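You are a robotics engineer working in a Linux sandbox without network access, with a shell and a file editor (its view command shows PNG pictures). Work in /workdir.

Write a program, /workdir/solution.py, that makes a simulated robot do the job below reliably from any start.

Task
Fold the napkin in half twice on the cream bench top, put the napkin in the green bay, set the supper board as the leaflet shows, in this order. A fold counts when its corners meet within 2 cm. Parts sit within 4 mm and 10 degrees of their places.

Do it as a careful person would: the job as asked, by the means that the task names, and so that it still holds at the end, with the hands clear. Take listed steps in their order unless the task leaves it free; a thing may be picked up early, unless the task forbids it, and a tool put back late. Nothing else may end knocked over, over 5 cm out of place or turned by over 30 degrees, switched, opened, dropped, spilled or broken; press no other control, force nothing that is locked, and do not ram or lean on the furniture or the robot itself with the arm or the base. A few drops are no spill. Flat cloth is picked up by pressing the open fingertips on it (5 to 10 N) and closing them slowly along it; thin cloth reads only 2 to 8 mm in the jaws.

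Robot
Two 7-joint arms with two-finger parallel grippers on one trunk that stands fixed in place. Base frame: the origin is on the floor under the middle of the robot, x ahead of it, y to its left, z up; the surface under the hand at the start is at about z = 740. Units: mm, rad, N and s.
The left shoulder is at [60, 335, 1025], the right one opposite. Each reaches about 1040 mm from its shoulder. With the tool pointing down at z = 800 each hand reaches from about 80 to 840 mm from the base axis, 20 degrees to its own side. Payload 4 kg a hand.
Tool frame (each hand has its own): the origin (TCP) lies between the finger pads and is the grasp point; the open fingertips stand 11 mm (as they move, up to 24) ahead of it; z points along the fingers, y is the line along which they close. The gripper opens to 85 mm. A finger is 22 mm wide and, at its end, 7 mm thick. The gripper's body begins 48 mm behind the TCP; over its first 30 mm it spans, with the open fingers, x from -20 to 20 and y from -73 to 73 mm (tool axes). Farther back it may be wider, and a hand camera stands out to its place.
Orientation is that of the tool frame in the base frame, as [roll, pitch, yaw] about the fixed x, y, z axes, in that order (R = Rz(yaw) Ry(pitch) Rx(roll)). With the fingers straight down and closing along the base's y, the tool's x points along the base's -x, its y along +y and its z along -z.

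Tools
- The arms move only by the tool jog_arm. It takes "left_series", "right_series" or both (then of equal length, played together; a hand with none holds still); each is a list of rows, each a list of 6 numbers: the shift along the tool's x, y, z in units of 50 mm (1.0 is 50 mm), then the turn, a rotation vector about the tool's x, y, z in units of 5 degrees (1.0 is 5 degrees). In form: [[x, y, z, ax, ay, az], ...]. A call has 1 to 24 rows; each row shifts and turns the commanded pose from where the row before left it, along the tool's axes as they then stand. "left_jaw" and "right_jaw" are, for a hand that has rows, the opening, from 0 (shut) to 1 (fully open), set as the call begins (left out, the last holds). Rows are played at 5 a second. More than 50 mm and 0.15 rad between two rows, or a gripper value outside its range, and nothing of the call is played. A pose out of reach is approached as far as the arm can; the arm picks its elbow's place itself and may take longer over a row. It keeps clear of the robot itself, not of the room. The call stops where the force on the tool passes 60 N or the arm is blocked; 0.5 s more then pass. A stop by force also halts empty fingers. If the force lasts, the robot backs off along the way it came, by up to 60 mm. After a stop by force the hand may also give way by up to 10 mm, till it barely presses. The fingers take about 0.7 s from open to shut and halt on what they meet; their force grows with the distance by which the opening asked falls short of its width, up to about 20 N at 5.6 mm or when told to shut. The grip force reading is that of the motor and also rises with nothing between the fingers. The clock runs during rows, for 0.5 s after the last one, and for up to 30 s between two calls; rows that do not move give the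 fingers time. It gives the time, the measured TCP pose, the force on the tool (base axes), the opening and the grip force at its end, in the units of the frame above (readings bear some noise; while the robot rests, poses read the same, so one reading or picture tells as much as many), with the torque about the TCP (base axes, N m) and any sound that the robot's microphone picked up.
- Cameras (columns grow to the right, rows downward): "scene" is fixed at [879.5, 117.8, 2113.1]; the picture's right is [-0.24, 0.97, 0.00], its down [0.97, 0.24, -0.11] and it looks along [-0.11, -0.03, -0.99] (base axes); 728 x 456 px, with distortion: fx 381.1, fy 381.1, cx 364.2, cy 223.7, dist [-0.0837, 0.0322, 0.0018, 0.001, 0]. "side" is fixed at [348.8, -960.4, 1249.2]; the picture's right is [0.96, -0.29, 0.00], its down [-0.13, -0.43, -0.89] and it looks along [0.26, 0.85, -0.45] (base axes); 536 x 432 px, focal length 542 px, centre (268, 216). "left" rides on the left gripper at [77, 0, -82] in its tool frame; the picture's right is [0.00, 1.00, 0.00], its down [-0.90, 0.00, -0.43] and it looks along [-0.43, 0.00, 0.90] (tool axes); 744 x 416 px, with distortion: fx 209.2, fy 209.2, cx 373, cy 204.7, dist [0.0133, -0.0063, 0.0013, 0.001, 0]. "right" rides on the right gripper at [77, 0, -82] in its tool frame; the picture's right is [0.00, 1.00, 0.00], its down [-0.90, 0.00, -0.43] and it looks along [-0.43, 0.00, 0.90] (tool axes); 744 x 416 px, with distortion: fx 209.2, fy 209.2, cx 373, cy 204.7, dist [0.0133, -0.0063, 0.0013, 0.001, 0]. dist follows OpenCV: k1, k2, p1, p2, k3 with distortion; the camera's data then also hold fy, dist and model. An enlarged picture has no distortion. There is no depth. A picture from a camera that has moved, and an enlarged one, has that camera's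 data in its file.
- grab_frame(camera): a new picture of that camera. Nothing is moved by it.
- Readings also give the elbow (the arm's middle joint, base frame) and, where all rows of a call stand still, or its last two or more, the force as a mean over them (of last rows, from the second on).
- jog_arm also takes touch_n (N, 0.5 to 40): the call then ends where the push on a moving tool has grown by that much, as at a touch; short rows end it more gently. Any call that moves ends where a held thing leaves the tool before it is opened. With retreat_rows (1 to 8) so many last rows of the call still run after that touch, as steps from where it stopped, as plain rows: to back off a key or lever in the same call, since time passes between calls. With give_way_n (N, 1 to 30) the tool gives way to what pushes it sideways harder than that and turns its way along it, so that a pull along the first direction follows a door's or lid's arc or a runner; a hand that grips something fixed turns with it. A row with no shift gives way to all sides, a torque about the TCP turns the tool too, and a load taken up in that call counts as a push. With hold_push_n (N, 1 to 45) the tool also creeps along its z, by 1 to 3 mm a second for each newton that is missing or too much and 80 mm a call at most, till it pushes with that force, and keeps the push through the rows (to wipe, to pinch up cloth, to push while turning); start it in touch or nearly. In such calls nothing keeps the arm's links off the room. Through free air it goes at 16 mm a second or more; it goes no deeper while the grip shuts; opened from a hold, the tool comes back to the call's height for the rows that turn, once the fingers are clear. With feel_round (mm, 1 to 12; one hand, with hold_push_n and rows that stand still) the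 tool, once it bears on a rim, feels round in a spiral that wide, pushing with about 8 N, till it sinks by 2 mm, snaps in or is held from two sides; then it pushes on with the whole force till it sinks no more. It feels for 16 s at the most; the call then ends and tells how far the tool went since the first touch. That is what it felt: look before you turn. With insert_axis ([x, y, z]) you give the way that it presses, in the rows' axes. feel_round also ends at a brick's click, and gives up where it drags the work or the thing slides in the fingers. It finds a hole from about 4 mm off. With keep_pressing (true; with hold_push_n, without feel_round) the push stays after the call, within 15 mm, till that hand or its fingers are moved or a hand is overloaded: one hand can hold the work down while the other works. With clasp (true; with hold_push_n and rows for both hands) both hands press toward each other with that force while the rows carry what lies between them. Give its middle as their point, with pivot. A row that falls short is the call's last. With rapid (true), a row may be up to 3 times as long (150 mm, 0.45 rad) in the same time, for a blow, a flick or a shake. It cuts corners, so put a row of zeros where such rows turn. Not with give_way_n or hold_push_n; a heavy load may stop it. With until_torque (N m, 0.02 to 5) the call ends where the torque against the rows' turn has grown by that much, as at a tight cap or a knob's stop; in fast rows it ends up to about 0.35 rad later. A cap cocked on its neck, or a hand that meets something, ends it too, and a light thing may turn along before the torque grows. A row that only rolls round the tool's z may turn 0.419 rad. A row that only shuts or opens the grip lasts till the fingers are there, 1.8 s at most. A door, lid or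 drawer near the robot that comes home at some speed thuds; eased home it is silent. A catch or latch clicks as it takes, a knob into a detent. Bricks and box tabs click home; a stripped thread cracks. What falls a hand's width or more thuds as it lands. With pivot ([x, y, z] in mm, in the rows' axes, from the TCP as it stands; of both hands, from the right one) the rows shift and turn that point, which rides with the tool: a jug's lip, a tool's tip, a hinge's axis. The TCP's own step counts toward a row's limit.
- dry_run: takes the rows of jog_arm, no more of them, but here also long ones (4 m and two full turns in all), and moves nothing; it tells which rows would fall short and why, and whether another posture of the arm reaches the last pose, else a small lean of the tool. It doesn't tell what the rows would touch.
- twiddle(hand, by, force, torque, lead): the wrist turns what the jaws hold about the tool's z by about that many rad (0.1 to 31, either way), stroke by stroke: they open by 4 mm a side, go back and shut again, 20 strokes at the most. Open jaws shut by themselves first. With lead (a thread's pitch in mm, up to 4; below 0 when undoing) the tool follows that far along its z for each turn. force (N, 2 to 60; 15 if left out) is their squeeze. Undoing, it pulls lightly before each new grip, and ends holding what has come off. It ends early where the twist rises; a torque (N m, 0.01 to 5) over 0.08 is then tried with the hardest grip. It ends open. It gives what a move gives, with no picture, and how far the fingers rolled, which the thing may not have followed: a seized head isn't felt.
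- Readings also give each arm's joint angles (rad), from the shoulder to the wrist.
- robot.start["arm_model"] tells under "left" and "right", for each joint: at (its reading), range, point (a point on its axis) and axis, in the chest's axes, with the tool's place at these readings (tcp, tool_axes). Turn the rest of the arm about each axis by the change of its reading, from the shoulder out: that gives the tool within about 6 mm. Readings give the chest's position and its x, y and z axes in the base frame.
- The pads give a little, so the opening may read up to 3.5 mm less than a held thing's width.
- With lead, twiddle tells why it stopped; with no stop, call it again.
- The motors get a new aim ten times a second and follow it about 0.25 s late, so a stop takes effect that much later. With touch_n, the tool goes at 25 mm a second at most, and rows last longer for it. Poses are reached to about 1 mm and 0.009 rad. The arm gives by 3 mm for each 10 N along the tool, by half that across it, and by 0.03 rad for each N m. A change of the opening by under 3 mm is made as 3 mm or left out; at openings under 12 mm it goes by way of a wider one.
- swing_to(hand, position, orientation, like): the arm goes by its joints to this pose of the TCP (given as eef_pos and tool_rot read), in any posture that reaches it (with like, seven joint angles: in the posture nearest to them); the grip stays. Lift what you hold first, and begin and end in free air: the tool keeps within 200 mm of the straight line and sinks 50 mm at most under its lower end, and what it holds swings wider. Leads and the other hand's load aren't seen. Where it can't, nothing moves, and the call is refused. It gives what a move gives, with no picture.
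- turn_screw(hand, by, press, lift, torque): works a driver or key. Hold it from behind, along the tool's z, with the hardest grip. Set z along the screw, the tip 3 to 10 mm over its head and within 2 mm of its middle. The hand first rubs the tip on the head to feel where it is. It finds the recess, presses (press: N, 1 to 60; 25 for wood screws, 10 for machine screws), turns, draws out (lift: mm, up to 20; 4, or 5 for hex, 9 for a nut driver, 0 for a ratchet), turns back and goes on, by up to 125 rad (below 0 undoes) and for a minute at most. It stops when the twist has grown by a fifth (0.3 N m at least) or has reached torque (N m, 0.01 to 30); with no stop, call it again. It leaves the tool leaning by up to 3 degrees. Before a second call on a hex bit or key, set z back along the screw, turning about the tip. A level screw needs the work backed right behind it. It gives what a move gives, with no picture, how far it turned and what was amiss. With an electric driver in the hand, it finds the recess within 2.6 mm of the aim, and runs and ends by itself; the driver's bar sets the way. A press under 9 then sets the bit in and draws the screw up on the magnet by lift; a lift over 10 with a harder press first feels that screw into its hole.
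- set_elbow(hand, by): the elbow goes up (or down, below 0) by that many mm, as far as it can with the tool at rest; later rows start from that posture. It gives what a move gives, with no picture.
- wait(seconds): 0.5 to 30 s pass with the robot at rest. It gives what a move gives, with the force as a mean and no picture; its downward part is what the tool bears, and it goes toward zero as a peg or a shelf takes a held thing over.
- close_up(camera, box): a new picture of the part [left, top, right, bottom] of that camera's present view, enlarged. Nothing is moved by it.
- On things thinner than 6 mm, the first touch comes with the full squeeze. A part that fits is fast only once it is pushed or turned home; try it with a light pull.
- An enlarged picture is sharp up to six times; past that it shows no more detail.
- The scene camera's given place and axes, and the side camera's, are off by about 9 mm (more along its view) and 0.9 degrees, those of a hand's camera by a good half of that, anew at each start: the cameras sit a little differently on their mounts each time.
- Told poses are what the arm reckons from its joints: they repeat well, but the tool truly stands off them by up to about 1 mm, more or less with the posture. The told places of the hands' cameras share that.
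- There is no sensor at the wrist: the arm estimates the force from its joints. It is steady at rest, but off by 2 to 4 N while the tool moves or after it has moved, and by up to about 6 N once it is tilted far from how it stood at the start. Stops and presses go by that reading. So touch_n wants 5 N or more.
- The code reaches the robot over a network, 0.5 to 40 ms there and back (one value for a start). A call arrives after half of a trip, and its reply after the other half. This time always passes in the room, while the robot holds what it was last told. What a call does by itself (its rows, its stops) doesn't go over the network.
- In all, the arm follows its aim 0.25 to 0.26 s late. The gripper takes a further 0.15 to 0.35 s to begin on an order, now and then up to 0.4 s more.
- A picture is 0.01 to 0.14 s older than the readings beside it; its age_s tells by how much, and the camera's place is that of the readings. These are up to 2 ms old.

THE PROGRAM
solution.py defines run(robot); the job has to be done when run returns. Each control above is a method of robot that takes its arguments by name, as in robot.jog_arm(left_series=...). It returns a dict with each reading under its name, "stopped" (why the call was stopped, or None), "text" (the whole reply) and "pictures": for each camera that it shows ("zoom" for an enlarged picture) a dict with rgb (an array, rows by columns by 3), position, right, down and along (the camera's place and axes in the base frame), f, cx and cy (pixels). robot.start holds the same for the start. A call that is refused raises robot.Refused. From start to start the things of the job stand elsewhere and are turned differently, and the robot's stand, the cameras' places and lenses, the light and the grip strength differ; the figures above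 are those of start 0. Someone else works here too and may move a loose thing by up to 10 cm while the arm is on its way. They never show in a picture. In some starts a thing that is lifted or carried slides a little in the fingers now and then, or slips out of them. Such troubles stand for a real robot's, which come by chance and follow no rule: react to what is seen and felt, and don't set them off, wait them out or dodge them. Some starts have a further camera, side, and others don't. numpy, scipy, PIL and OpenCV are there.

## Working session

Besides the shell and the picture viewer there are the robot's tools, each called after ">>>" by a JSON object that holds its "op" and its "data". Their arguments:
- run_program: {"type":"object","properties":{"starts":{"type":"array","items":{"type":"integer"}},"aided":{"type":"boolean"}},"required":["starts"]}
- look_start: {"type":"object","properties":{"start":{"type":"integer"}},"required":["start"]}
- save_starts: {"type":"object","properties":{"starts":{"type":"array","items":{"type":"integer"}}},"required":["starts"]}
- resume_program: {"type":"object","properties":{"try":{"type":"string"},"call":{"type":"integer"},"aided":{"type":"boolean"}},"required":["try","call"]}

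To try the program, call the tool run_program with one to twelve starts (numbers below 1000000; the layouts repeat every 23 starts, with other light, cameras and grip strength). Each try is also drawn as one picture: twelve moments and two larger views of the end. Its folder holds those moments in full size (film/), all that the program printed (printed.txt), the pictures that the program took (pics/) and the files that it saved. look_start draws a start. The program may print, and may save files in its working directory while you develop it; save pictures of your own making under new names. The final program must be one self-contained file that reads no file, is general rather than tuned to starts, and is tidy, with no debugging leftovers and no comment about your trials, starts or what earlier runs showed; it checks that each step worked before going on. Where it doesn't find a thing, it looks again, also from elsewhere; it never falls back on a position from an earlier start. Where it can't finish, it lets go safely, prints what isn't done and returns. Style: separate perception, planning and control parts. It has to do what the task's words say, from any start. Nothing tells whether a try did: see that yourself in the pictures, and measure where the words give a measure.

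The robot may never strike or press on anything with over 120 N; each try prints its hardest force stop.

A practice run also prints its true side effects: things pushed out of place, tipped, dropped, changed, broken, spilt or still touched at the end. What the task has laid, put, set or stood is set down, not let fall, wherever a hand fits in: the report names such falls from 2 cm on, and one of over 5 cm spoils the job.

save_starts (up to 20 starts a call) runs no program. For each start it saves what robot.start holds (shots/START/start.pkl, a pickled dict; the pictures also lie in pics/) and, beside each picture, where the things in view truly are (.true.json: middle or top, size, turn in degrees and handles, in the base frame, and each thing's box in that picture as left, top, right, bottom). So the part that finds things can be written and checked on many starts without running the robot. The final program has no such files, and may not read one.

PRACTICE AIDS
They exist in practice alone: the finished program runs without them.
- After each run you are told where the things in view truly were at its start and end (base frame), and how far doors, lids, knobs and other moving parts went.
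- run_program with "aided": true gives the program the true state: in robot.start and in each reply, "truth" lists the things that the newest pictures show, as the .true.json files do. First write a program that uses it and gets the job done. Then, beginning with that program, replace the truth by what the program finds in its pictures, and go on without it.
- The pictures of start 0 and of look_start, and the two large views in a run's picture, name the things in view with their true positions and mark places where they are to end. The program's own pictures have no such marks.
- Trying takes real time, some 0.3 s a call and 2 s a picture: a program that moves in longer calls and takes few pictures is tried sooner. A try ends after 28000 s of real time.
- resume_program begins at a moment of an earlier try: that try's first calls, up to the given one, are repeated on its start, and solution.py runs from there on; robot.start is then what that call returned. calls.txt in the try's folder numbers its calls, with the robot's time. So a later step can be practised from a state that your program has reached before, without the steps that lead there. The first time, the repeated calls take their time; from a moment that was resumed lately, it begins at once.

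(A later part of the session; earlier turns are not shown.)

>>> {"op": "run_program", "data": {"starts": [3,13,7,19,1,20,5,18,2,4,6,8], "aided": true}}

```text
start 3: the program ran to its end; ended at 550 s after 268 calls; force stops 0; side effects: none; picture: runs/091_start3/film.png
truly, at the start (base frame, mm): napkin middle [642.0, 238.0, 754.0], its own corners [[662.0, 276.0, 741.0], [729.0, 235.0, 741.0], [664.0, 151.0, 741.0], [513.0, 302.0, 741.0]], 36% lying open; cream bench top top [840.0, -20.0, 740.0], turned -90.0 degrees; green bay top [730.0, -90.0, 752.0], turned -90.0 degrees; milk bottle middle [767.0, -539.0, 786.0], turned 11.0 degrees; candle holder middle [565.0, 82.0, 757.0], turned 68.0 degrees; clementine middle [542.0, -185.0, 760.0], turned -102.0 degrees; mince pie middle [561.0, -258.0, 751.0], turned -92.0 degrees; mince pie middle [555.0, -371.0, 751.0], turned -87.0 degrees; candle middle [657.0, -518.0, 766.0], turned 120.0 degrees; candle ring middle [580.0, -13.0, 744.0], turned -16.0 degrees; carrot middle [715.0, -464.0, 749.0], turned 7.0 degrees; candle rest middle [555.0, -440.0, 748.0], turned -90.0 degrees; supper board middle [730.0, -190.0, 753.0], turned -90.0 degrees
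truly, at the end (base frame, mm): napkin middle [726.0, -80.0, 755.0], its own corners [[650.0, -11.0, 758.0], [645.0, -9.0, 754.0], [650.0, -6.0, 754.0], [648.0, -5.0, 753.0]], 26% lying open; cream bench top top [840.0, -20.0, 740.0], turned -90.0 degrees; green bay top [730.0, -90.0, 752.0], turned -90.0 degrees; milk bottle middle [767.0, -539.0, 786.0], turned 11.0 degrees; candle holder middle [565.0, 82.0, 757.0], turned 68.0 degrees; clementine middle [542.0, -185.0, 760.0], turned -102.0 degrees; mince pie middle [561.0, -258.0, 751.0], turned -92.0 degrees; mince pie middle [555.0, -371.0, 751.0], turned -87.0 degrees; candle middle [657.0, -518.0, 766.0], turned 120.0 degrees; candle ring middle [580.0, -13.0, 744.0], turned -16.0 degrees; carrot middle [715.0, -464.0, 749.0], turned 7.0 degrees; supper board middle [730.0, -190.0, 753.0], turned -90.0 degrees; leaflet middle [1029.0, -94.0, 873.0], turned -89.0 degrees; candle rest middle [555.0, -440.0, 748.0], turned -90.0 degrees

start 13: the program ran to its end; ended at 462 s after 226 calls; force stops 0; side effects: none; picture: runs/091_start13/film.png
truly, at the start (base frame, mm): napkin middle [662.0, 179.0, 755.0], its own corners [[688.0, 211.0, 741.0], [744.0, 184.0, 755.0], [686.0, 71.0, 741.0], [555.0, 270.0, 741.0]], 36% lying open; cream bench top top [840.0, -20.0, 740.0], turned -90.0 degrees; green bay top [730.0, -90.0, 752.0], turned -90.0 degrees; milk bottle middle [762.0, -494.0, 786.0], turned 173.0 degrees; candle holder middle [526.0, -106.0, 757.0], turned 55.0 degrees; clementine middle [568.0, -190.0, 760.0], turned 46.0 degrees; mince pie middle [555.0, -358.0, 751.0], turned 1.0 degrees; mince pie middle [650.0, -544.0, 751.0], turned 27.0 degrees; candle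 middle [574.0, -266.0, 766.0], turned 143.0 degrees; candle ring middle [516.0, 31.0, 744.0], turned 169.0 degrees; carrot middle [649.0, -446.0, 749.0], turned -3.0 degrees; candle rest middle [555.0, -440.0, 748.0], turned -90.0 degrees; supper board middle [730.0, -190.0, 753.0], turned -90.0 degrees
truly, at the end (base frame, mm): napkin middle [725.0, -83.0, 754.0], its own corners [[647.0, -8.0, 753.0], [650.0, -6.0, 754.0], [655.0, -9.0, 756.0], [645.0, -11.0, 753.0]], 27% lying open; cream bench top top [840.0, -20.0, 740.0], turned -90.0 degrees; green bay top [730.0, -90.0, 752.0], turned -90.0 degrees; milk bottle middle [762.0, -494.0, 786.0], turned 173.0 degrees; candle holder middle [526.0, -106.0, 757.0], turned 55.0 degrees; clementine middle [568.0, -190.0, 760.0], turned 46.0 degrees; mince pie middle [555.0, -358.0, 751.0], turned 1.0 degrees; mince pie middle [650.0, -544.0, 751.0], turned 27.0 degrees; candle middle [574.0, -266.0, 766.0], turned 143.0 degrees; candle ring middle [516.0, 31.0, 744.0], turned 169.0 degrees; carrot middle [649.0, -446.0, 749.0], turned -3.0 degrees; supper board middle [730.0, -190.0, 753.0], turned -90.0 degrees; leaflet middle [1010.0, -218.0, 873.0], turned -82.0 degrees; candle rest middle [555.0, -440.0, 748.0], turned -90.0 degrees

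start 7: the program ran to its end; ended at 410 s after 195 calls; force stops 0; side effects: none; picture: runs/091_start7/film.png
truly, at the start (base frame, mm): napkin middle [649.0, 192.0, 755.0], its own corners [[659.0, 237.0, 741.0], [735.0, 202.0, 746.0], [721.0, 75.0, 745.0], [511.0, 228.0, 741.0]], 37% lying open; cream bench top top [840.0, -70.0, 740.0], turned -90.0 degrees; green bay top [730.0, -140.0, 752.0], turned -90.0 degrees; milk bottle middle [568.0, -401.0, 786.0], turned -45.0 degrees; candle holder middle [524.0, -99.0, 757.0], turned -80.0 degrees; clementine middle [558.0, -193.0, 760.0], turned 37.0 degrees; mince pie middle [568.0, -293.0, 751.0], turned -105.0 degrees; mince pie middle [590.0, -588.0, 751.0], turned 111.0 degrees; candle middle [855.0, -500.0, 766.0], turned 33.0 degrees; candle ring middle [570.0, -35.0, 744.0], turned -85.0 degrees; carrot middle [712.0, -516.0, 749.0], turned -10.0 degrees; candle rest middle [555.0, -490.0, 748.0], turned -90.0 degrees; supper board middle [730.0, -240.0, 753.0], turned -90.0 degrees
truly, at the end (base frame, mm): napkin middle [726.0, -132.0, 755.0], its own corners [[646.0, -60.0, 754.0], [650.0, -60.0, 756.0], [650.0, -59.0, 753.0], [649.0, -57.0, 754.0]], 27% lying open; cream bench top top [840.0, -70.0, 740.0], turned -90.0 degrees; green bay top [730.0, -140.0, 752.0], turned -90.0 degrees; milk bottle middle [568.0, -401.0, 786.0], turned -45.0 degrees; candle holder middle [524.0, -99.0, 757.0], turned -80.0 degrees; clementine middle [558.0, -193.0, 760.0], turned 37.0 degrees; mince pie middle [568.0, -293.0, 751.0], turned -105.0 degrees; mince pie middle [590.0, -588.0, 751.0], turned 111.0 degrees; candle middle [855.0, -500.0, 766.0], turned 33.0 degrees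; candle ring middle [570.0, -35.0, 744.0], turned -85.0 degrees; carrot middle [712.0, -516.0, 749.0], turned -10.0 degrees; supper board middle [730.0, -240.0, 753.0], turned -90.0 degrees; leaflet middle [1026.0, -203.0, 873.0], turned -89.0 degrees; candle rest middle [555.0, -490.0, 748.0], turned -90.0 degrees

start 19: the program ran to its end; ended at 562 s after 278 calls; force stops 0; side effects: none; picture: runs/091_start19/film.png
truly, at the start (base frame, mm): napkin middle [673.0, -253.0, 755.0], its own corners [[713.0, -270.0, 741.0], [672.0, -335.0, 744.0], [583.0, -325.0, 741.0], [705.0, -115.0, 743.0]], 33% lying open; cream bench top top [615.0, -573.0, 740.0], turned -135.0 degrees; green bay top [488.0, -544.0, 752.0], turned -135.0 degrees; milk bottle middle [234.0, -914.0, 786.0], turned 90.0 degrees; candle holder middle [387.0, -404.0, 757.0], turned -137.0 degrees; clementine middle [302.0, -497.0, 760.0], turned -101.0 degrees; mince pie middle [97.0, -780.0, 751.0], turned -143.0 degrees; mince pie middle [205.0, -598.0, 751.0], turned -124.0 degrees; candle middle [335.0, -950.0, 766.0], turned -99.0 degrees; candle ring middle [519.0, -333.0, 744.0], turned 3.0 degrees; carrot middle [244.0, -808.0, 749.0], turned -32.0 degrees; candle rest middle [117.0, -668.0, 748.0], turned -135.0 degrees
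truly, at the end (base frame, mm): napkin middle [690.0, -108.0, 743.0], its own corners [[614.0, -36.0, 726.0], [612.0, -40.0, 725.0], [621.0, -33.0, 739.0], [616.0, -35.0, 732.0]], 27% lying open; cream bench top top [615.0, -573.0, 740.0], turned -135.0 degrees; green bay top [488.0, -544.0, 752.0], turned -135.0 degrees; milk bottle middle [234.0, -914.0, 786.0], turned 90.0 degrees; candle holder middle [387.0, -404.0, 757.0], turned -137.0 degrees; clementine middle [302.0, -497.0, 760.0], turned -101.0 degrees; mince pie middle [97.0, -780.0, 751.0], turned -143.0 degrees; mince pie middle [205.0, -598.0, 751.0], turned -124.0 degrees; candle middle [335.0, -950.0, 766.0], turned -99.0 degrees; candle ring middle [519.0, -333.0, 744.0], turned 3.0 degrees; carrot middle [244.0, -808.0, 749.0], turned -32.0 degrees
the dev time limit

start 1: the program ran to its end; ended at 520 s after 242 calls; force stops 0; side effects: napkin is still touched; picture: runs/091_start1/film.png
truly, at the start (base frame, mm): napkin middle [280.0, 704.0, 754.0], its own corners [[283.0, 758.0, 741.0], [367.0, 730.0, 750.0], [384.0, 621.0, 742.0], [143.0, 700.0, 741.0]], 36% lying open; cream bench top top [573.0, 615.0, 740.0], turned -45.0 degrees; green bay top [545.0, 488.0, 752.0], turned -45.0 degrees; milk bottle middle [797.0, 117.0, 786.0], turned 117.0 degrees; candle holder middle [438.0, 373.0, 757.0], turned 46.0 degrees; clementine middle [485.0, 300.0, 760.0], turned -23.0 degrees; mince pie middle [543.0, 239.0, 751.0], turned -53.0 degrees; mince pie middle [587.0, 159.0, 751.0], turned 54.0 degrees; candle middle [658.0, 185.0, 766.0], turned 51.0 degrees; candle ring middle [358.0, 395.0, 744.0], turned 169.0 degrees; carrot middle [764.0, 202.0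, 749.0], turned 40.0 degrees; supper board middle [615.0, 417.0, 753.0], turned -45.0 degrees; candle rest middle [668.0, 117.0, 748.0], turned -45.0 degrees
truly, at the end (base frame, mm): napkin middle [638.0, 494.0, 896.0], its own corners [[615.0, 485.0, 1002.0], [621.0, 484.0, 996.0], [623.0, 490.0, 992.0], [619.0, 500.0, 996.0]], 10% lying open; cream bench top top [573.0, 615.0, 740.0], turned -45.0 degrees; green bay top [545.0, 488.0, 752.0], turned -45.0 degrees; milk bottle middle [797.0, 117.0, 786.0], turned 117.0 degrees; candle holder middle [438.0, 373.0, 757.0], turned 46.0 degrees; clementine middle [485.0, 300.0, 760.0], turned -23.0 degrees; mince pie middle [543.0, 239.0, 751.0], turned -53.0 degrees; mince pie middle [587.0, 159.0, 751.0], turned 54.0 degrees; candle middle [658.0, 185.0, 766.0], turned 51.0 degrees; candle ring middle [358.0, 395.0, 744.0], turned 169.0 degrees; carrot middle [764.0, 202.0, 749.0], turned 40.0 degrees; supper board middle [615.0, 417.0, 753.0], turned -45.0 degrees; leaflet middle [821.0, 586.0, 873.0], turned -53.0 degrees
the bay is out of reach

start 20: the program ran to its end; ended at 441 s after 228 calls; force stops 0; side effects: napkin is still touched; picture: runs/091_start20/film.png
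truly, at the start (base frame, mm): napkin middle [271.0, 755.0, 755.0], its own corners [[268.0, 787.0, 741.0], [343.0, 790.0, 741.0], [352.0, 726.0, 741.0], [134.0, 715.0, 741.0]], 34% lying open; cream bench top top [538.0, 650.0, 740.0], turned -45.0 degrees; green bay top [509.0, 523.0, 752.0], turned -45.0 degrees; milk bottle middle [853.0, 280.0, 786.0], turned -74.0 degrees; candle holder middle [394.0, 418.0, 757.0], turned -51.0 degrees; clementine middle [457.0, 303.0, 760.0], turned -57.0 degrees; mince pie middle [801.0, 138.0, 751.0], turned -145.0 degrees; mince pie middle [539.0, 239.0, 751.0], turned -28.0 degrees; candle middle [716.0, 117.0, 766.0], turned 134.0 degrees; candle ring middle [382.0, 347.0, 744.0], turned -43.0 degrees; carrot middle [766.0, 202.0, 749.0], turned 48.0 degrees; supper board middle [580.0, 452.0, 753.0], turned -45.0 degrees; candle rest middle [633.0, 152.0, 748.0], turned -45.0 degrees
truly, at the end (base frame, mm): napkin middle [644.0, 521.0, 912.0], its own corners [[612.0, 520.0, 1013.0], [612.0, 524.0, 1014.0], [617.0, 522.0, 1011.0], [619.0, 509.0, 1006.0]], 10% lying open; cream bench top top [538.0, 650.0, 740.0], turned -45.0 degrees; green bay top [509.0, 523.0, 752.0], turned -45.0 degrees; milk bottle middle [853.0, 280.0, 786.0], turned -74.0 degrees; candle holder middle [394.0, 418.0, 757.0], turned -51.0 degrees; clementine middle [457.0, 303.0, 760.0], turned -57.0 degrees; mince pie middle [801.0, 138.0, 751.0], turned -145.0 degrees; mince pie middle [539.0, 239.0, 751.0], turned -28.0 degrees; candle middle [716.0, 117.0, 766.0], turned 134.0 degrees; candle ring middle [382.0, 347.0, 744.0], turned -43.0 degrees; carrot middle [766.0, 202.0, 749.0], turned 48.0 degrees; supper board middle [580.0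, 452.0, 753.0], turned -45.0 degrees; leaflet middle [850.0, 572.0, 873.0], turned -46.0 degrees
the bay is out of reach

start 5: the program ran to its end; ended at 438 s after 211 calls; force stops 0; side effects: none; picture: runs/091_start5/film.png
truly, at the start (base frame, mm): napkin middle [753.0, -354.0, 755.0], its own corners [[804.0, -353.0, 741.0], [780.0, -435.0, 741.0], [687.0, -448.0, 741.0], [738.0, -213.0, 742.0]], 36% lying open; cream bench top top [651.0, -608.0, 740.0], turned -135.0 degrees; green bay top [523.0, -580.0, 752.0], turned -135.0 degrees; milk bottle middle [167.0, -833.0, 786.0], turned 16.0 degrees; candle holder middle [401.0, -449.0, 757.0], turned -133.0 degrees; clementine middle [351.0, -497.0, 760.0], turned -149.0 degrees; mince pie middle [269.0, -593.0, 751.0], turned -19.0 degrees; mince pie middle [109.0, -776.0, 751.0], turned 119.0 degrees; candle middle [243.0, -671.0, 766.0], turned 54.0 degrees; candle ring middle [484.0, -370.0, 744.0], turned 135.0 degrees; carrot middle [304.0, -891.0, 749.0], turned -49.0 degrees; candle rest middle [152.0, -704.0, 748.0], turned -135.0 degrees
truly, at the end (base frame, mm): napkin middle [525.0, -573.0, 756.0], its own corners [[523.0, -464.0, 754.0], [519.0, -462.0, 753.0], [514.0, -467.0, 753.0], [538.0, -476.0, 758.0]], 26% lying open; cream bench top top [651.0, -608.0, 740.0], turned -135.0 degrees; green bay top [523.0, -580.0, 752.0], turned -135.0 degrees; milk bottle middle [167.0, -833.0, 786.0], turned 16.0 degrees; candle holder middle [401.0, -449.0, 757.0], turned -133.0 degrees; clementine middle [351.0, -497.0, 760.0], turned -149.0 degrees; mince pie middle [269.0, -593.0, 751.0], turned -19.0 degrees; mince pie middle [109.0, -776.0, 751.0], turned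 119.0 degrees; candle middle [243.0, -671.0, 766.0], turned 54.0 degrees; candle ring middle [484.0, -370.0, 744.0], turned 135.0 degrees; carrot middle [304.0, -891.0, 749.0], turned -49.0 degrees; supper board middle [453.0, -651.0, 753.0], turned -135.0 degrees; leaflet middle [584.0, -907.0, 873.0], turned -142.0 degrees; candle rest middle [152.0, -704.0, 748.0], turned -135.0 degrees

start 18: the program ran to its end; ended at 452 s after 218 calls; force stops 0; side effects: none; picture: runs/091_start18/film.png
truly, at the start (base frame, mm): napkin middle [682.0, 228.0, 756.0], its own corners [[714.0, 276.0, 741.0], [754.0, 191.0, 743.0], [693.0, 154.0, 741.0], [586.0, 336.0, 741.0]], 33% lying open; cream bench top top [840.0, -70.0, 740.0], turned -90.0 degrees; green bay top [730.0, -140.0, 752.0], turned -90.0 degrees; milk bottle middle [878.0, -549.0, 786.0], turned 5.0 degrees; candle holder middle [545.0, -153.0, 757.0], turned 11.0 degrees; clementine middle [553.0, -233.0, 760.0], turned -90.0 degrees; mince pie middle [537.0, -352.0, 751.0], turned -63.0 degrees; mince pie middle [782.0, -513.0, 751.0], turned 120.0 degrees; candle middle [610.0, -549.0, 766.0], turned -123.0 degrees; candle ring middle [545.0, 40.0, 744.0], turned 165.0 degrees; carrot middle [656.0, -494.0, 749.0], turned 1.0 degrees; candle rest middle [555.0, -490.0, 748.0], turned -90.0 degrees; supper board middle [730.0, -240.0, 753.0], turned -90.0 degrees
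truly, at the end (base frame, mm): napkin middle [724.0, -132.0, 755.0], its own corners [[644.0, -61.0, 755.0], [647.0, -63.0, 757.0], [643.0, -60.0, 753.0], [642.0, -58.0, 754.0]], 26% lying open; cream bench top top [840.0, -70.0, 740.0], turned -90.0 degrees; green bay top [730.0, -140.0, 752.0], turned -90.0 degrees; milk bottle middle [878.0, -549.0, 786.0], turned 5.0 degrees; candle holder middle [545.0, -153.0, 757.0], turned 11.0 degrees; clementine middle [553.0, -233.0, 760.0], turned -90.0 degrees; mince pie middle [537.0, -352.0, 751.0], turned -63.0 degrees; mince pie middle [782.0, -513.0, 751.0], turned 120.0 degrees; candle middle [610.0, -549.0, 766.0], turned -123.0 degrees; candle ring middle [545.0, 40.0, 744.0], turned 165.0 degrees; carrot middle [656.0, -494.0, 749.0], turned 1.0 degrees; supper board middle [730.0, -240.0, 753.0], turned -90.0 degrees; leaflet middle [997.0, -289.0, 873.0], turned -86.0 degrees; candle rest middle [555.0, -490.0, 748.0], turned -90.0 degrees

start 2: the program ran to its end; ended at 445 s after 214 calls; force stops 0; side effects: none; picture: runs/091_start2/film.png
truly, at the start (base frame, mm): napkin middle [653.0, 288.0, 755.0], its own corners [[676.0, 315.0, 741.0], [737.0, 261.0, 741.0], [672.0, 187.0, 741.0], [540.0, 365.0, 741.0]], 32% lying open; cream bench top top [840.0, 30.0, 740.0], turned -90.0 degrees; green bay top [730.0, -40.0, 752.0], turned -90.0 degrees; milk bottle middle [766.0, -468.0, 786.0], turned -176.0 degrees; candle holder middle [545.0, -58.0, 757.0], turned -55.0 degrees; clementine middle [576.0, 104.0, 760.0], turned 109.0 degrees; mince pie middle [565.0, -148.0, 751.0], turned -52.0 degrees; mince pie middle [569.0, -241.0, 751.0], turned -81.0 degrees;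 candle middle [594.0, -491.0, 766.0], turned 140.0 degrees; candle ring middle [688.0, 112.0, 744.0], turned -69.0 degrees; carrot middle [694.0, -386.0, 749.0], turned -1.0 degrees; candle rest middle [555.0, -390.0, 748.0], turned -90.0 degrees; supper board middle [730.0, -140.0, 753.0], turned -90.0 degrees
truly, at the end (base frame, mm): napkin middle [723.0, -49.0, 754.0], its own corners [[650.0, -129.0, 757.0], [650.0, -123.0, 757.0], [647.0, -126.0, 753.0], [645.0, -125.0, 754.0]], 26% lying open; cream bench top top [840.0, 30.0, 740.0], turned -90.0 degrees; green bay top [730.0, -40.0, 752.0], turned -90.0 degrees; milk bottle middle [766.0, -468.0, 786.0], turned -176.0 degrees; candle holder middle [545.0, -58.0, 757.0], turned -55.0 degrees; clementine middle [576.0, 104.0, 760.0], turned 109.0 degrees; mince pie middle [565.0, -148.0, 751.0], turned -52.0 degrees; mince pie middle [569.0, -241.0, 751.0], turned -81.0 degrees; candle middle [594.0, -491.0, 766.0], turned 140.0 degrees; candle ring middle [688.0, 112.0, 744.0], turned -69.0 degrees; carrot middle [694.0, -386.0, 749.0], turned -1.0 degrees; supper board middle [730.0, -140.0, 753.0], turned -90.0 degrees; leaflet middle [1009.0, -105.0, 873.0], turned -102.0 degrees; candle rest middle [555.0, -390.0, 748.0], turned -90.0 degrees

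start 4: the program ran to its end; ended at 436 s after 208 calls; force stops 0; side effects: none; picture: runs/091_start4/film.png
truly, at the start (base frame, mm): napkin middle [659.0, 286.0, 753.0], its own corners [[683.0, 293.0, 741.0], [741.0, 230.0, 741.0], [621.0, 135.0, 741.0], [571.0, 405.0, 741.0]], 40% lying open; cream bench top top [840.0, -20.0, 740.0], turned -90.0 degrees; green bay top [730.0, -90.0, 752.0], turned -90.0 degrees; milk bottle middle [618.0, -532.0, 786.0], turned -59.0 degrees; candle holder middle [546.0, -121.0, 757.0], turned -148.0 degrees; clementine middle [573.0, -230.0, 760.0], turned -22.0 degrees; mince pie middle [575.0, 68.0, 751.0], turned -61.0 degrees; mince pie middle [839.0, -514.0, 751.0], turned -5.0 degrees; candle middle [512.0, -244.0, 766.0], turned -45.0 degrees; candle ring middle [676.0, 72.0, 744.0], turned -100.0 degrees; carrot middle [679.0, -455.0, 749.0], turned -15.0 degrees; candle rest middle [555.0, -440.0, 748.0], turned -90.0 degrees; supper board middle [730.0, -190.0, 753.0], turned -90.0 degrees
truly, at the end (base frame, mm): napkin middle [726.0, -81.0, 755.0], its own corners [[649.0, -10.0, 755.0], [648.0, -14.0, 761.0], [649.0, -5.0, 753.0], [644.0, -9.0, 753.0]], 26% lying open; cream bench top top [840.0, -20.0, 740.0], turned -90.0 degrees; green bay top [730.0, -90.0, 752.0], turned -90.0 degrees; milk bottle middle [618.0, -532.0, 786.0], turned -59.0 degrees; candle holder middle [546.0, -121.0, 757.0], turned -148.0 degrees; clementine middle [573.0, -230.0, 760.0], turned -22.0 degrees; mince pie middle [575.0, 68.0, 751.0], turned -61.0 degrees; mince pie middle [839.0, -514.0, 751.0], turned -5.0 degrees; candle middle [512.0, -244.0, 766.0], turned -45.0 degrees; candle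 ring middle [676.0, 72.0, 744.0], turned -100.0 degrees; carrot middle [679.0, -455.0, 749.0], turned -15.0 degrees; supper board middle [730.0, -190.0, 753.0], turned -90.0 degrees; leaflet middle [1014.0, -229.0, 873.0], turned -74.0 degrees; candle rest middle [555.0, -440.0, 748.0], turned -90.0 degrees

start 6: the program ran to its end; ended at 416 s after 190 calls; force stops 0; side effects: none; picture: runs/091_start6/film.png
truly, at the start (base frame, mm): napkin middle [654.0, 384.0, 755.0], its own corners [[666.0, 423.0, 741.0], [736.0, 400.0, 748.0], [720.0, 277.0, 742.0], [533.0, 435.0, 741.0]], 34% lying open; cream bench top top [840.0, 130.0, 740.0], turned -90.0 degrees; green bay top [730.0, 60.0, 752.0], turned -90.0 degrees; milk bottle middle [773.0, -344.0, 786.0], turned 29.0 degrees; candle holder middle [575.0, 221.0, 757.0], turned -179.0 degrees; clementine middle [559.0, -67.0, 760.0], turned -16.0 degrees; mince pie middle [558.0, -204.0, 751.0], turned 167.0 degrees; mince pie middle [630.0, -401.0, 751.0], turned -57.0 degrees; candle middle [594.0, -136.0, 766.0], turned -63.0 degrees; candle ring middle [549.0, 19.0, 744.0], turned 142.0 degrees; carrot middle [648.0, -315.0, 749.0], turned -11.0 degrees; candle rest middle [555.0, -290.0, 748.0], turned -90.0 degrees; supper board middle [730.0, -40.0, 753.0], turned -90.0 degrees
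truly, at the end (base frame, mm): napkin middle [725.0, 67.0, 759.0], its own corners [[644.0, 139.0, 757.0], [651.0, 132.0, 757.0], [642.0, 133.0, 753.0], [642.0, 142.0, 754.0]], 24% lying open; cream bench top top [840.0, 130.0, 740.0], turned -90.0 degrees; green bay top [730.0, 60.0, 752.0], turned -90.0 degrees; milk bottle middle [773.0, -344.0, 786.0], turned 29.0 degrees; candle holder middle [575.0, 221.0, 757.0], turned -179.0 degrees; clementine middle [559.0, -67.0, 760.0], turned -16.0 degrees; mince pie middle [558.0, -204.0, 751.0], turned 167.0 degrees; mince pie middle [630.0, -401.0, 751.0], turned -57.0 degrees; candle middle [594.0, -136.0, 766.0], turned -63.0 degrees; candle ring middle [549.0, 19.0, 744.0], turned 142.0 degrees; carrot middle [648.0, -315.0, 749.0], turned -11.0 degrees; supper board middle [730.0, -40.0, 753.0], turned -90.0 degrees; leaflet middle [998.0, -91.0, 873.0], turned -98.0 degrees; candle rest middle [555.0, -290.0, 748.0], turned -90.0 degrees

start 8: the program ran to its end; ended at 410 s after 188 calls; force stops 0; side effects: none; picture: runs/091_start8/film.png
truly, at the start (base frame, mm): napkin middle [660.0, 403.0, 755.0], its own corners [[689.0, 443.0, 741.0], [745.0, 377.0, 743.0], [669.0, 308.0, 741.0], [543.0, 480.0, 741.0]], 37% lying open; cream bench top top [840.0, 130.0, 740.0], turned -90.0 degrees; green bay top [730.0, 60.0, 752.0], turned -90.0 degrees; milk bottle middle [545.0, -205.0, 786.0], turned 152.0 degrees; candle holder middle [557.0, 162.0, 757.0], turned -35.0 degrees; clementine middle [516.0, -15.0, 760.0], turned 139.0 degrees; mince pie middle [545.0, -128.0, 751.0], turned -96.0 degrees; mince pie middle [637.0, -373.0, 751.0], turned 87.0 degrees; candle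 middle [595.0, 33.0, 766.0], turned 41.0 degrees; candle ring middle [528.0, 69.0, 744.0], turned 59.0 degrees; carrot middle [674.0, -282.0, 749.0], turned -3.0 degrees; candle rest middle [555.0, -290.0, 748.0], turned -90.0 degrees; supper board middle [730.0, -40.0, 753.0], turned -90.0 degrees
truly, at the end (base frame, mm): napkin middle [726.0, 67.0, 756.0], its own corners [[647.0, 139.0, 755.0], [650.0, 133.0, 757.0], [647.0, 139.0, 753.0], [647.0, 147.0, 754.0]], 26% lying open; cream bench top top [840.0, 130.0, 740.0], turned -90.0 degrees; green bay top [730.0, 60.0, 752.0], turned -90.0 degrees; milk bottle middle [545.0, -205.0, 786.0], turned 152.0 degrees; candle holder middle [557.0, 162.0, 757.0], turned -35.0 degrees; clementine middle [516.0, -15.0, 760.0], turned 139.0 degrees; mince pie middle [545.0, -128.0, 751.0], turned -96.0 degrees; mince pie middle [637.0, -373.0, 751.0], turned 87.0 degrees; candle middle [595.0, 33.0, 766.0], turned 41.0 degrees; candle ring middle [528.0, 69.0, 744.0], turned 59.0 degrees; carrot middle [674.0, -282.0, 749.0], turned -3.0 degrees; supper board middle [730.0, -40.0, 753.0], turned -90.0 degrees; leaflet middle [1014.0, 26.0, 873.0], turned -87.0 degrees; candle rest middle [555.0, -290.0, 748.0], turned -90.0 degrees
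```

```bash
cd /workdir && wc -l src/*.py && ls
```

```text
   132 src/1_geometry.py
   128 src/2_things.py
   425 src/3_perception.py
   234 src/4_perception_cloth.py
   201 src/5_planning.py
   388 src/6_planning_cloth.py
   236 src/7_control.py
   313 src/8_job_board.py
   380 src/9_job_cloth.py
  2437 total
__pycache__
cal031.pkl
cal036.pkl
clothlib.py
cm.py
dev.py
dev_board.py
dev_cloth.py
dev_load.py
devlib.py
e52.py
e55.py
e56.py
e57.py
e62.py
e63.py
e64.py
e67.py
e69.py
e70.py
e71.py
e72.py
e73.py
e74.py
e75.py
e76.py
e78.py
e80.py
e82.py
e83.py
e84.py
e85.py
e88.py
e90.py
ed.py
ex.py
exp.py
exp_fold2.py
facelib.py
geo.py
lg.py
lib0.py
log.txt
lx.sh
mk.sh
mont.py
om.py
pics
pk.py
runs
shots
solution.py
src
src_073
src_077
src_079
src_082
src_085
src_086
src_088
start0
t1.py
t10.py
t11.py
t12.py
t13.py
t14.py
t15.py
t2.py
t20.py
t21.py
t22.py
t23.py
t24.py
t25.py
t26.py
t3.py
t30.py
t31.py
t32.py
t33.py
t34.py
t35.py
t36.py
t37.py
t38.py
t39.py
t4.py
t5.py
t6.py
t7.py
t8.py
t9.py
tru.py
v
```

```bash
cd /workdir && python3 lg.py 091 1 20 5 19 | cut -c1-220 | head -230
```

```text
1 pull MISS sl1 sl1 sl2 h[1,0]<-16,-20/-21,-13> !not taken [array([-24.3, -14.4,   4.5]), arr h[2,0]<-16,-20/-21,-13> !not taken [array([-25.1, -13.2,   2.9]), arr h[2,0]<-16,-20/-21,-13> !not taken [array([-25.1, -14. ,
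    F1@159[3,6,2]=11/8 sl1 TU@166 h[5,7]<-3,0/-3,5> sl1 h[5,8]<-13,-17/-20,-10> W2.8/3.9<-9,0/-27,13> TA@189 L[2,8] 
    F2@210[5,2]=15 del:l1.14 sl1 dia(1,1,-1)<-35,-16/-32,-2/-26,-8/-34,-10> W2.8<-40,11/-31,9/-26,6/-34,8> ob71 ob70 !at (0, 22, 0.9) [(183, 2.8)] !the bay is out of reach
5 pull !STOP 48 row 24 (right hand): the held thing  sl1 sl1 sl2 h[1,1]<-10,-15/-18,-3> W1.6/1.6<-21,6/-17,5> TA@101 L[3,2] 
    F1@122[10,2,2]=15/3 sl1 TU@129 h[10,10]<-18,-7/-24,-3> sl1 h[10,10]<-18,-12/-25,-7> W2.0/2.0<-22,6/-27,7> TA@152 L[3,1] 
    F2@177[12,2]=21 del:r0.24 sl1 dia(1,-1,3)<-34,-9/-34,-9/-28,-7/-28,2> W2.9<-35,12/-34,11/-28,8/-27,10> ob2 BAY [-4. -1.] 2 -11 5 =25 DO@211
19 pull MISS sl1 sl1 sl2 sl2 h[2,0]<-20,-26/-18,-1> sl2 h[3,0]<-20,-23/-18,-2> sl2 h[2,0]<-20,-22/-17,-2> sl2 h[3,1]<-20,-22/-17,-1> sl1 sl1 sl2 h[2,0]<-20,-9/-22,-5> W1.5/1.5<-21,5/-22,5> TA@204 L[3,1] 
    F1@225[2,0,2]=3/7 sl1 TU@232 h[5,2]<-23,-9/-18,-12> W2.1/2.1<-27,5/-24,4> TA@246 L[1,1] 
    F2@268[1,1]=11 del:r0.27 sl1 dia(3,0,1)<-31,-14/-30,-15/-28,-1/-31,-8> !the dev time limit
20 pull !STOP 52 row 18 (left hand): the held thing l sl1 sl2 h[2,9]<-22,-10> sl1 sl1 sl2 h[1,2]<-15,-11/-21,-5> W1.8/1.8<-18,5/-19,5> TA@130 L[3,3] 
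    F1@151[5,2,2]=11/5 sl1 TU@158 h[1,3]<-19,-4/-19,-2> W2.1/2.1<-19,12/-20,13> TA@172 L[1,5] 
    F2@193[1,2]=17 del:l1.03 sl1 dia(2,-1,0)<-30,-19/-35,-13/-31,-9/-25,-12> W2.8<-37,9/-38,10/-33,10/-27,7> ob37 !at (0, 22, 0.9) [(224, 2.8)] ob27 !at (0, 22, 0.9) [(241, 2.8)] !the bay is out of reach
```

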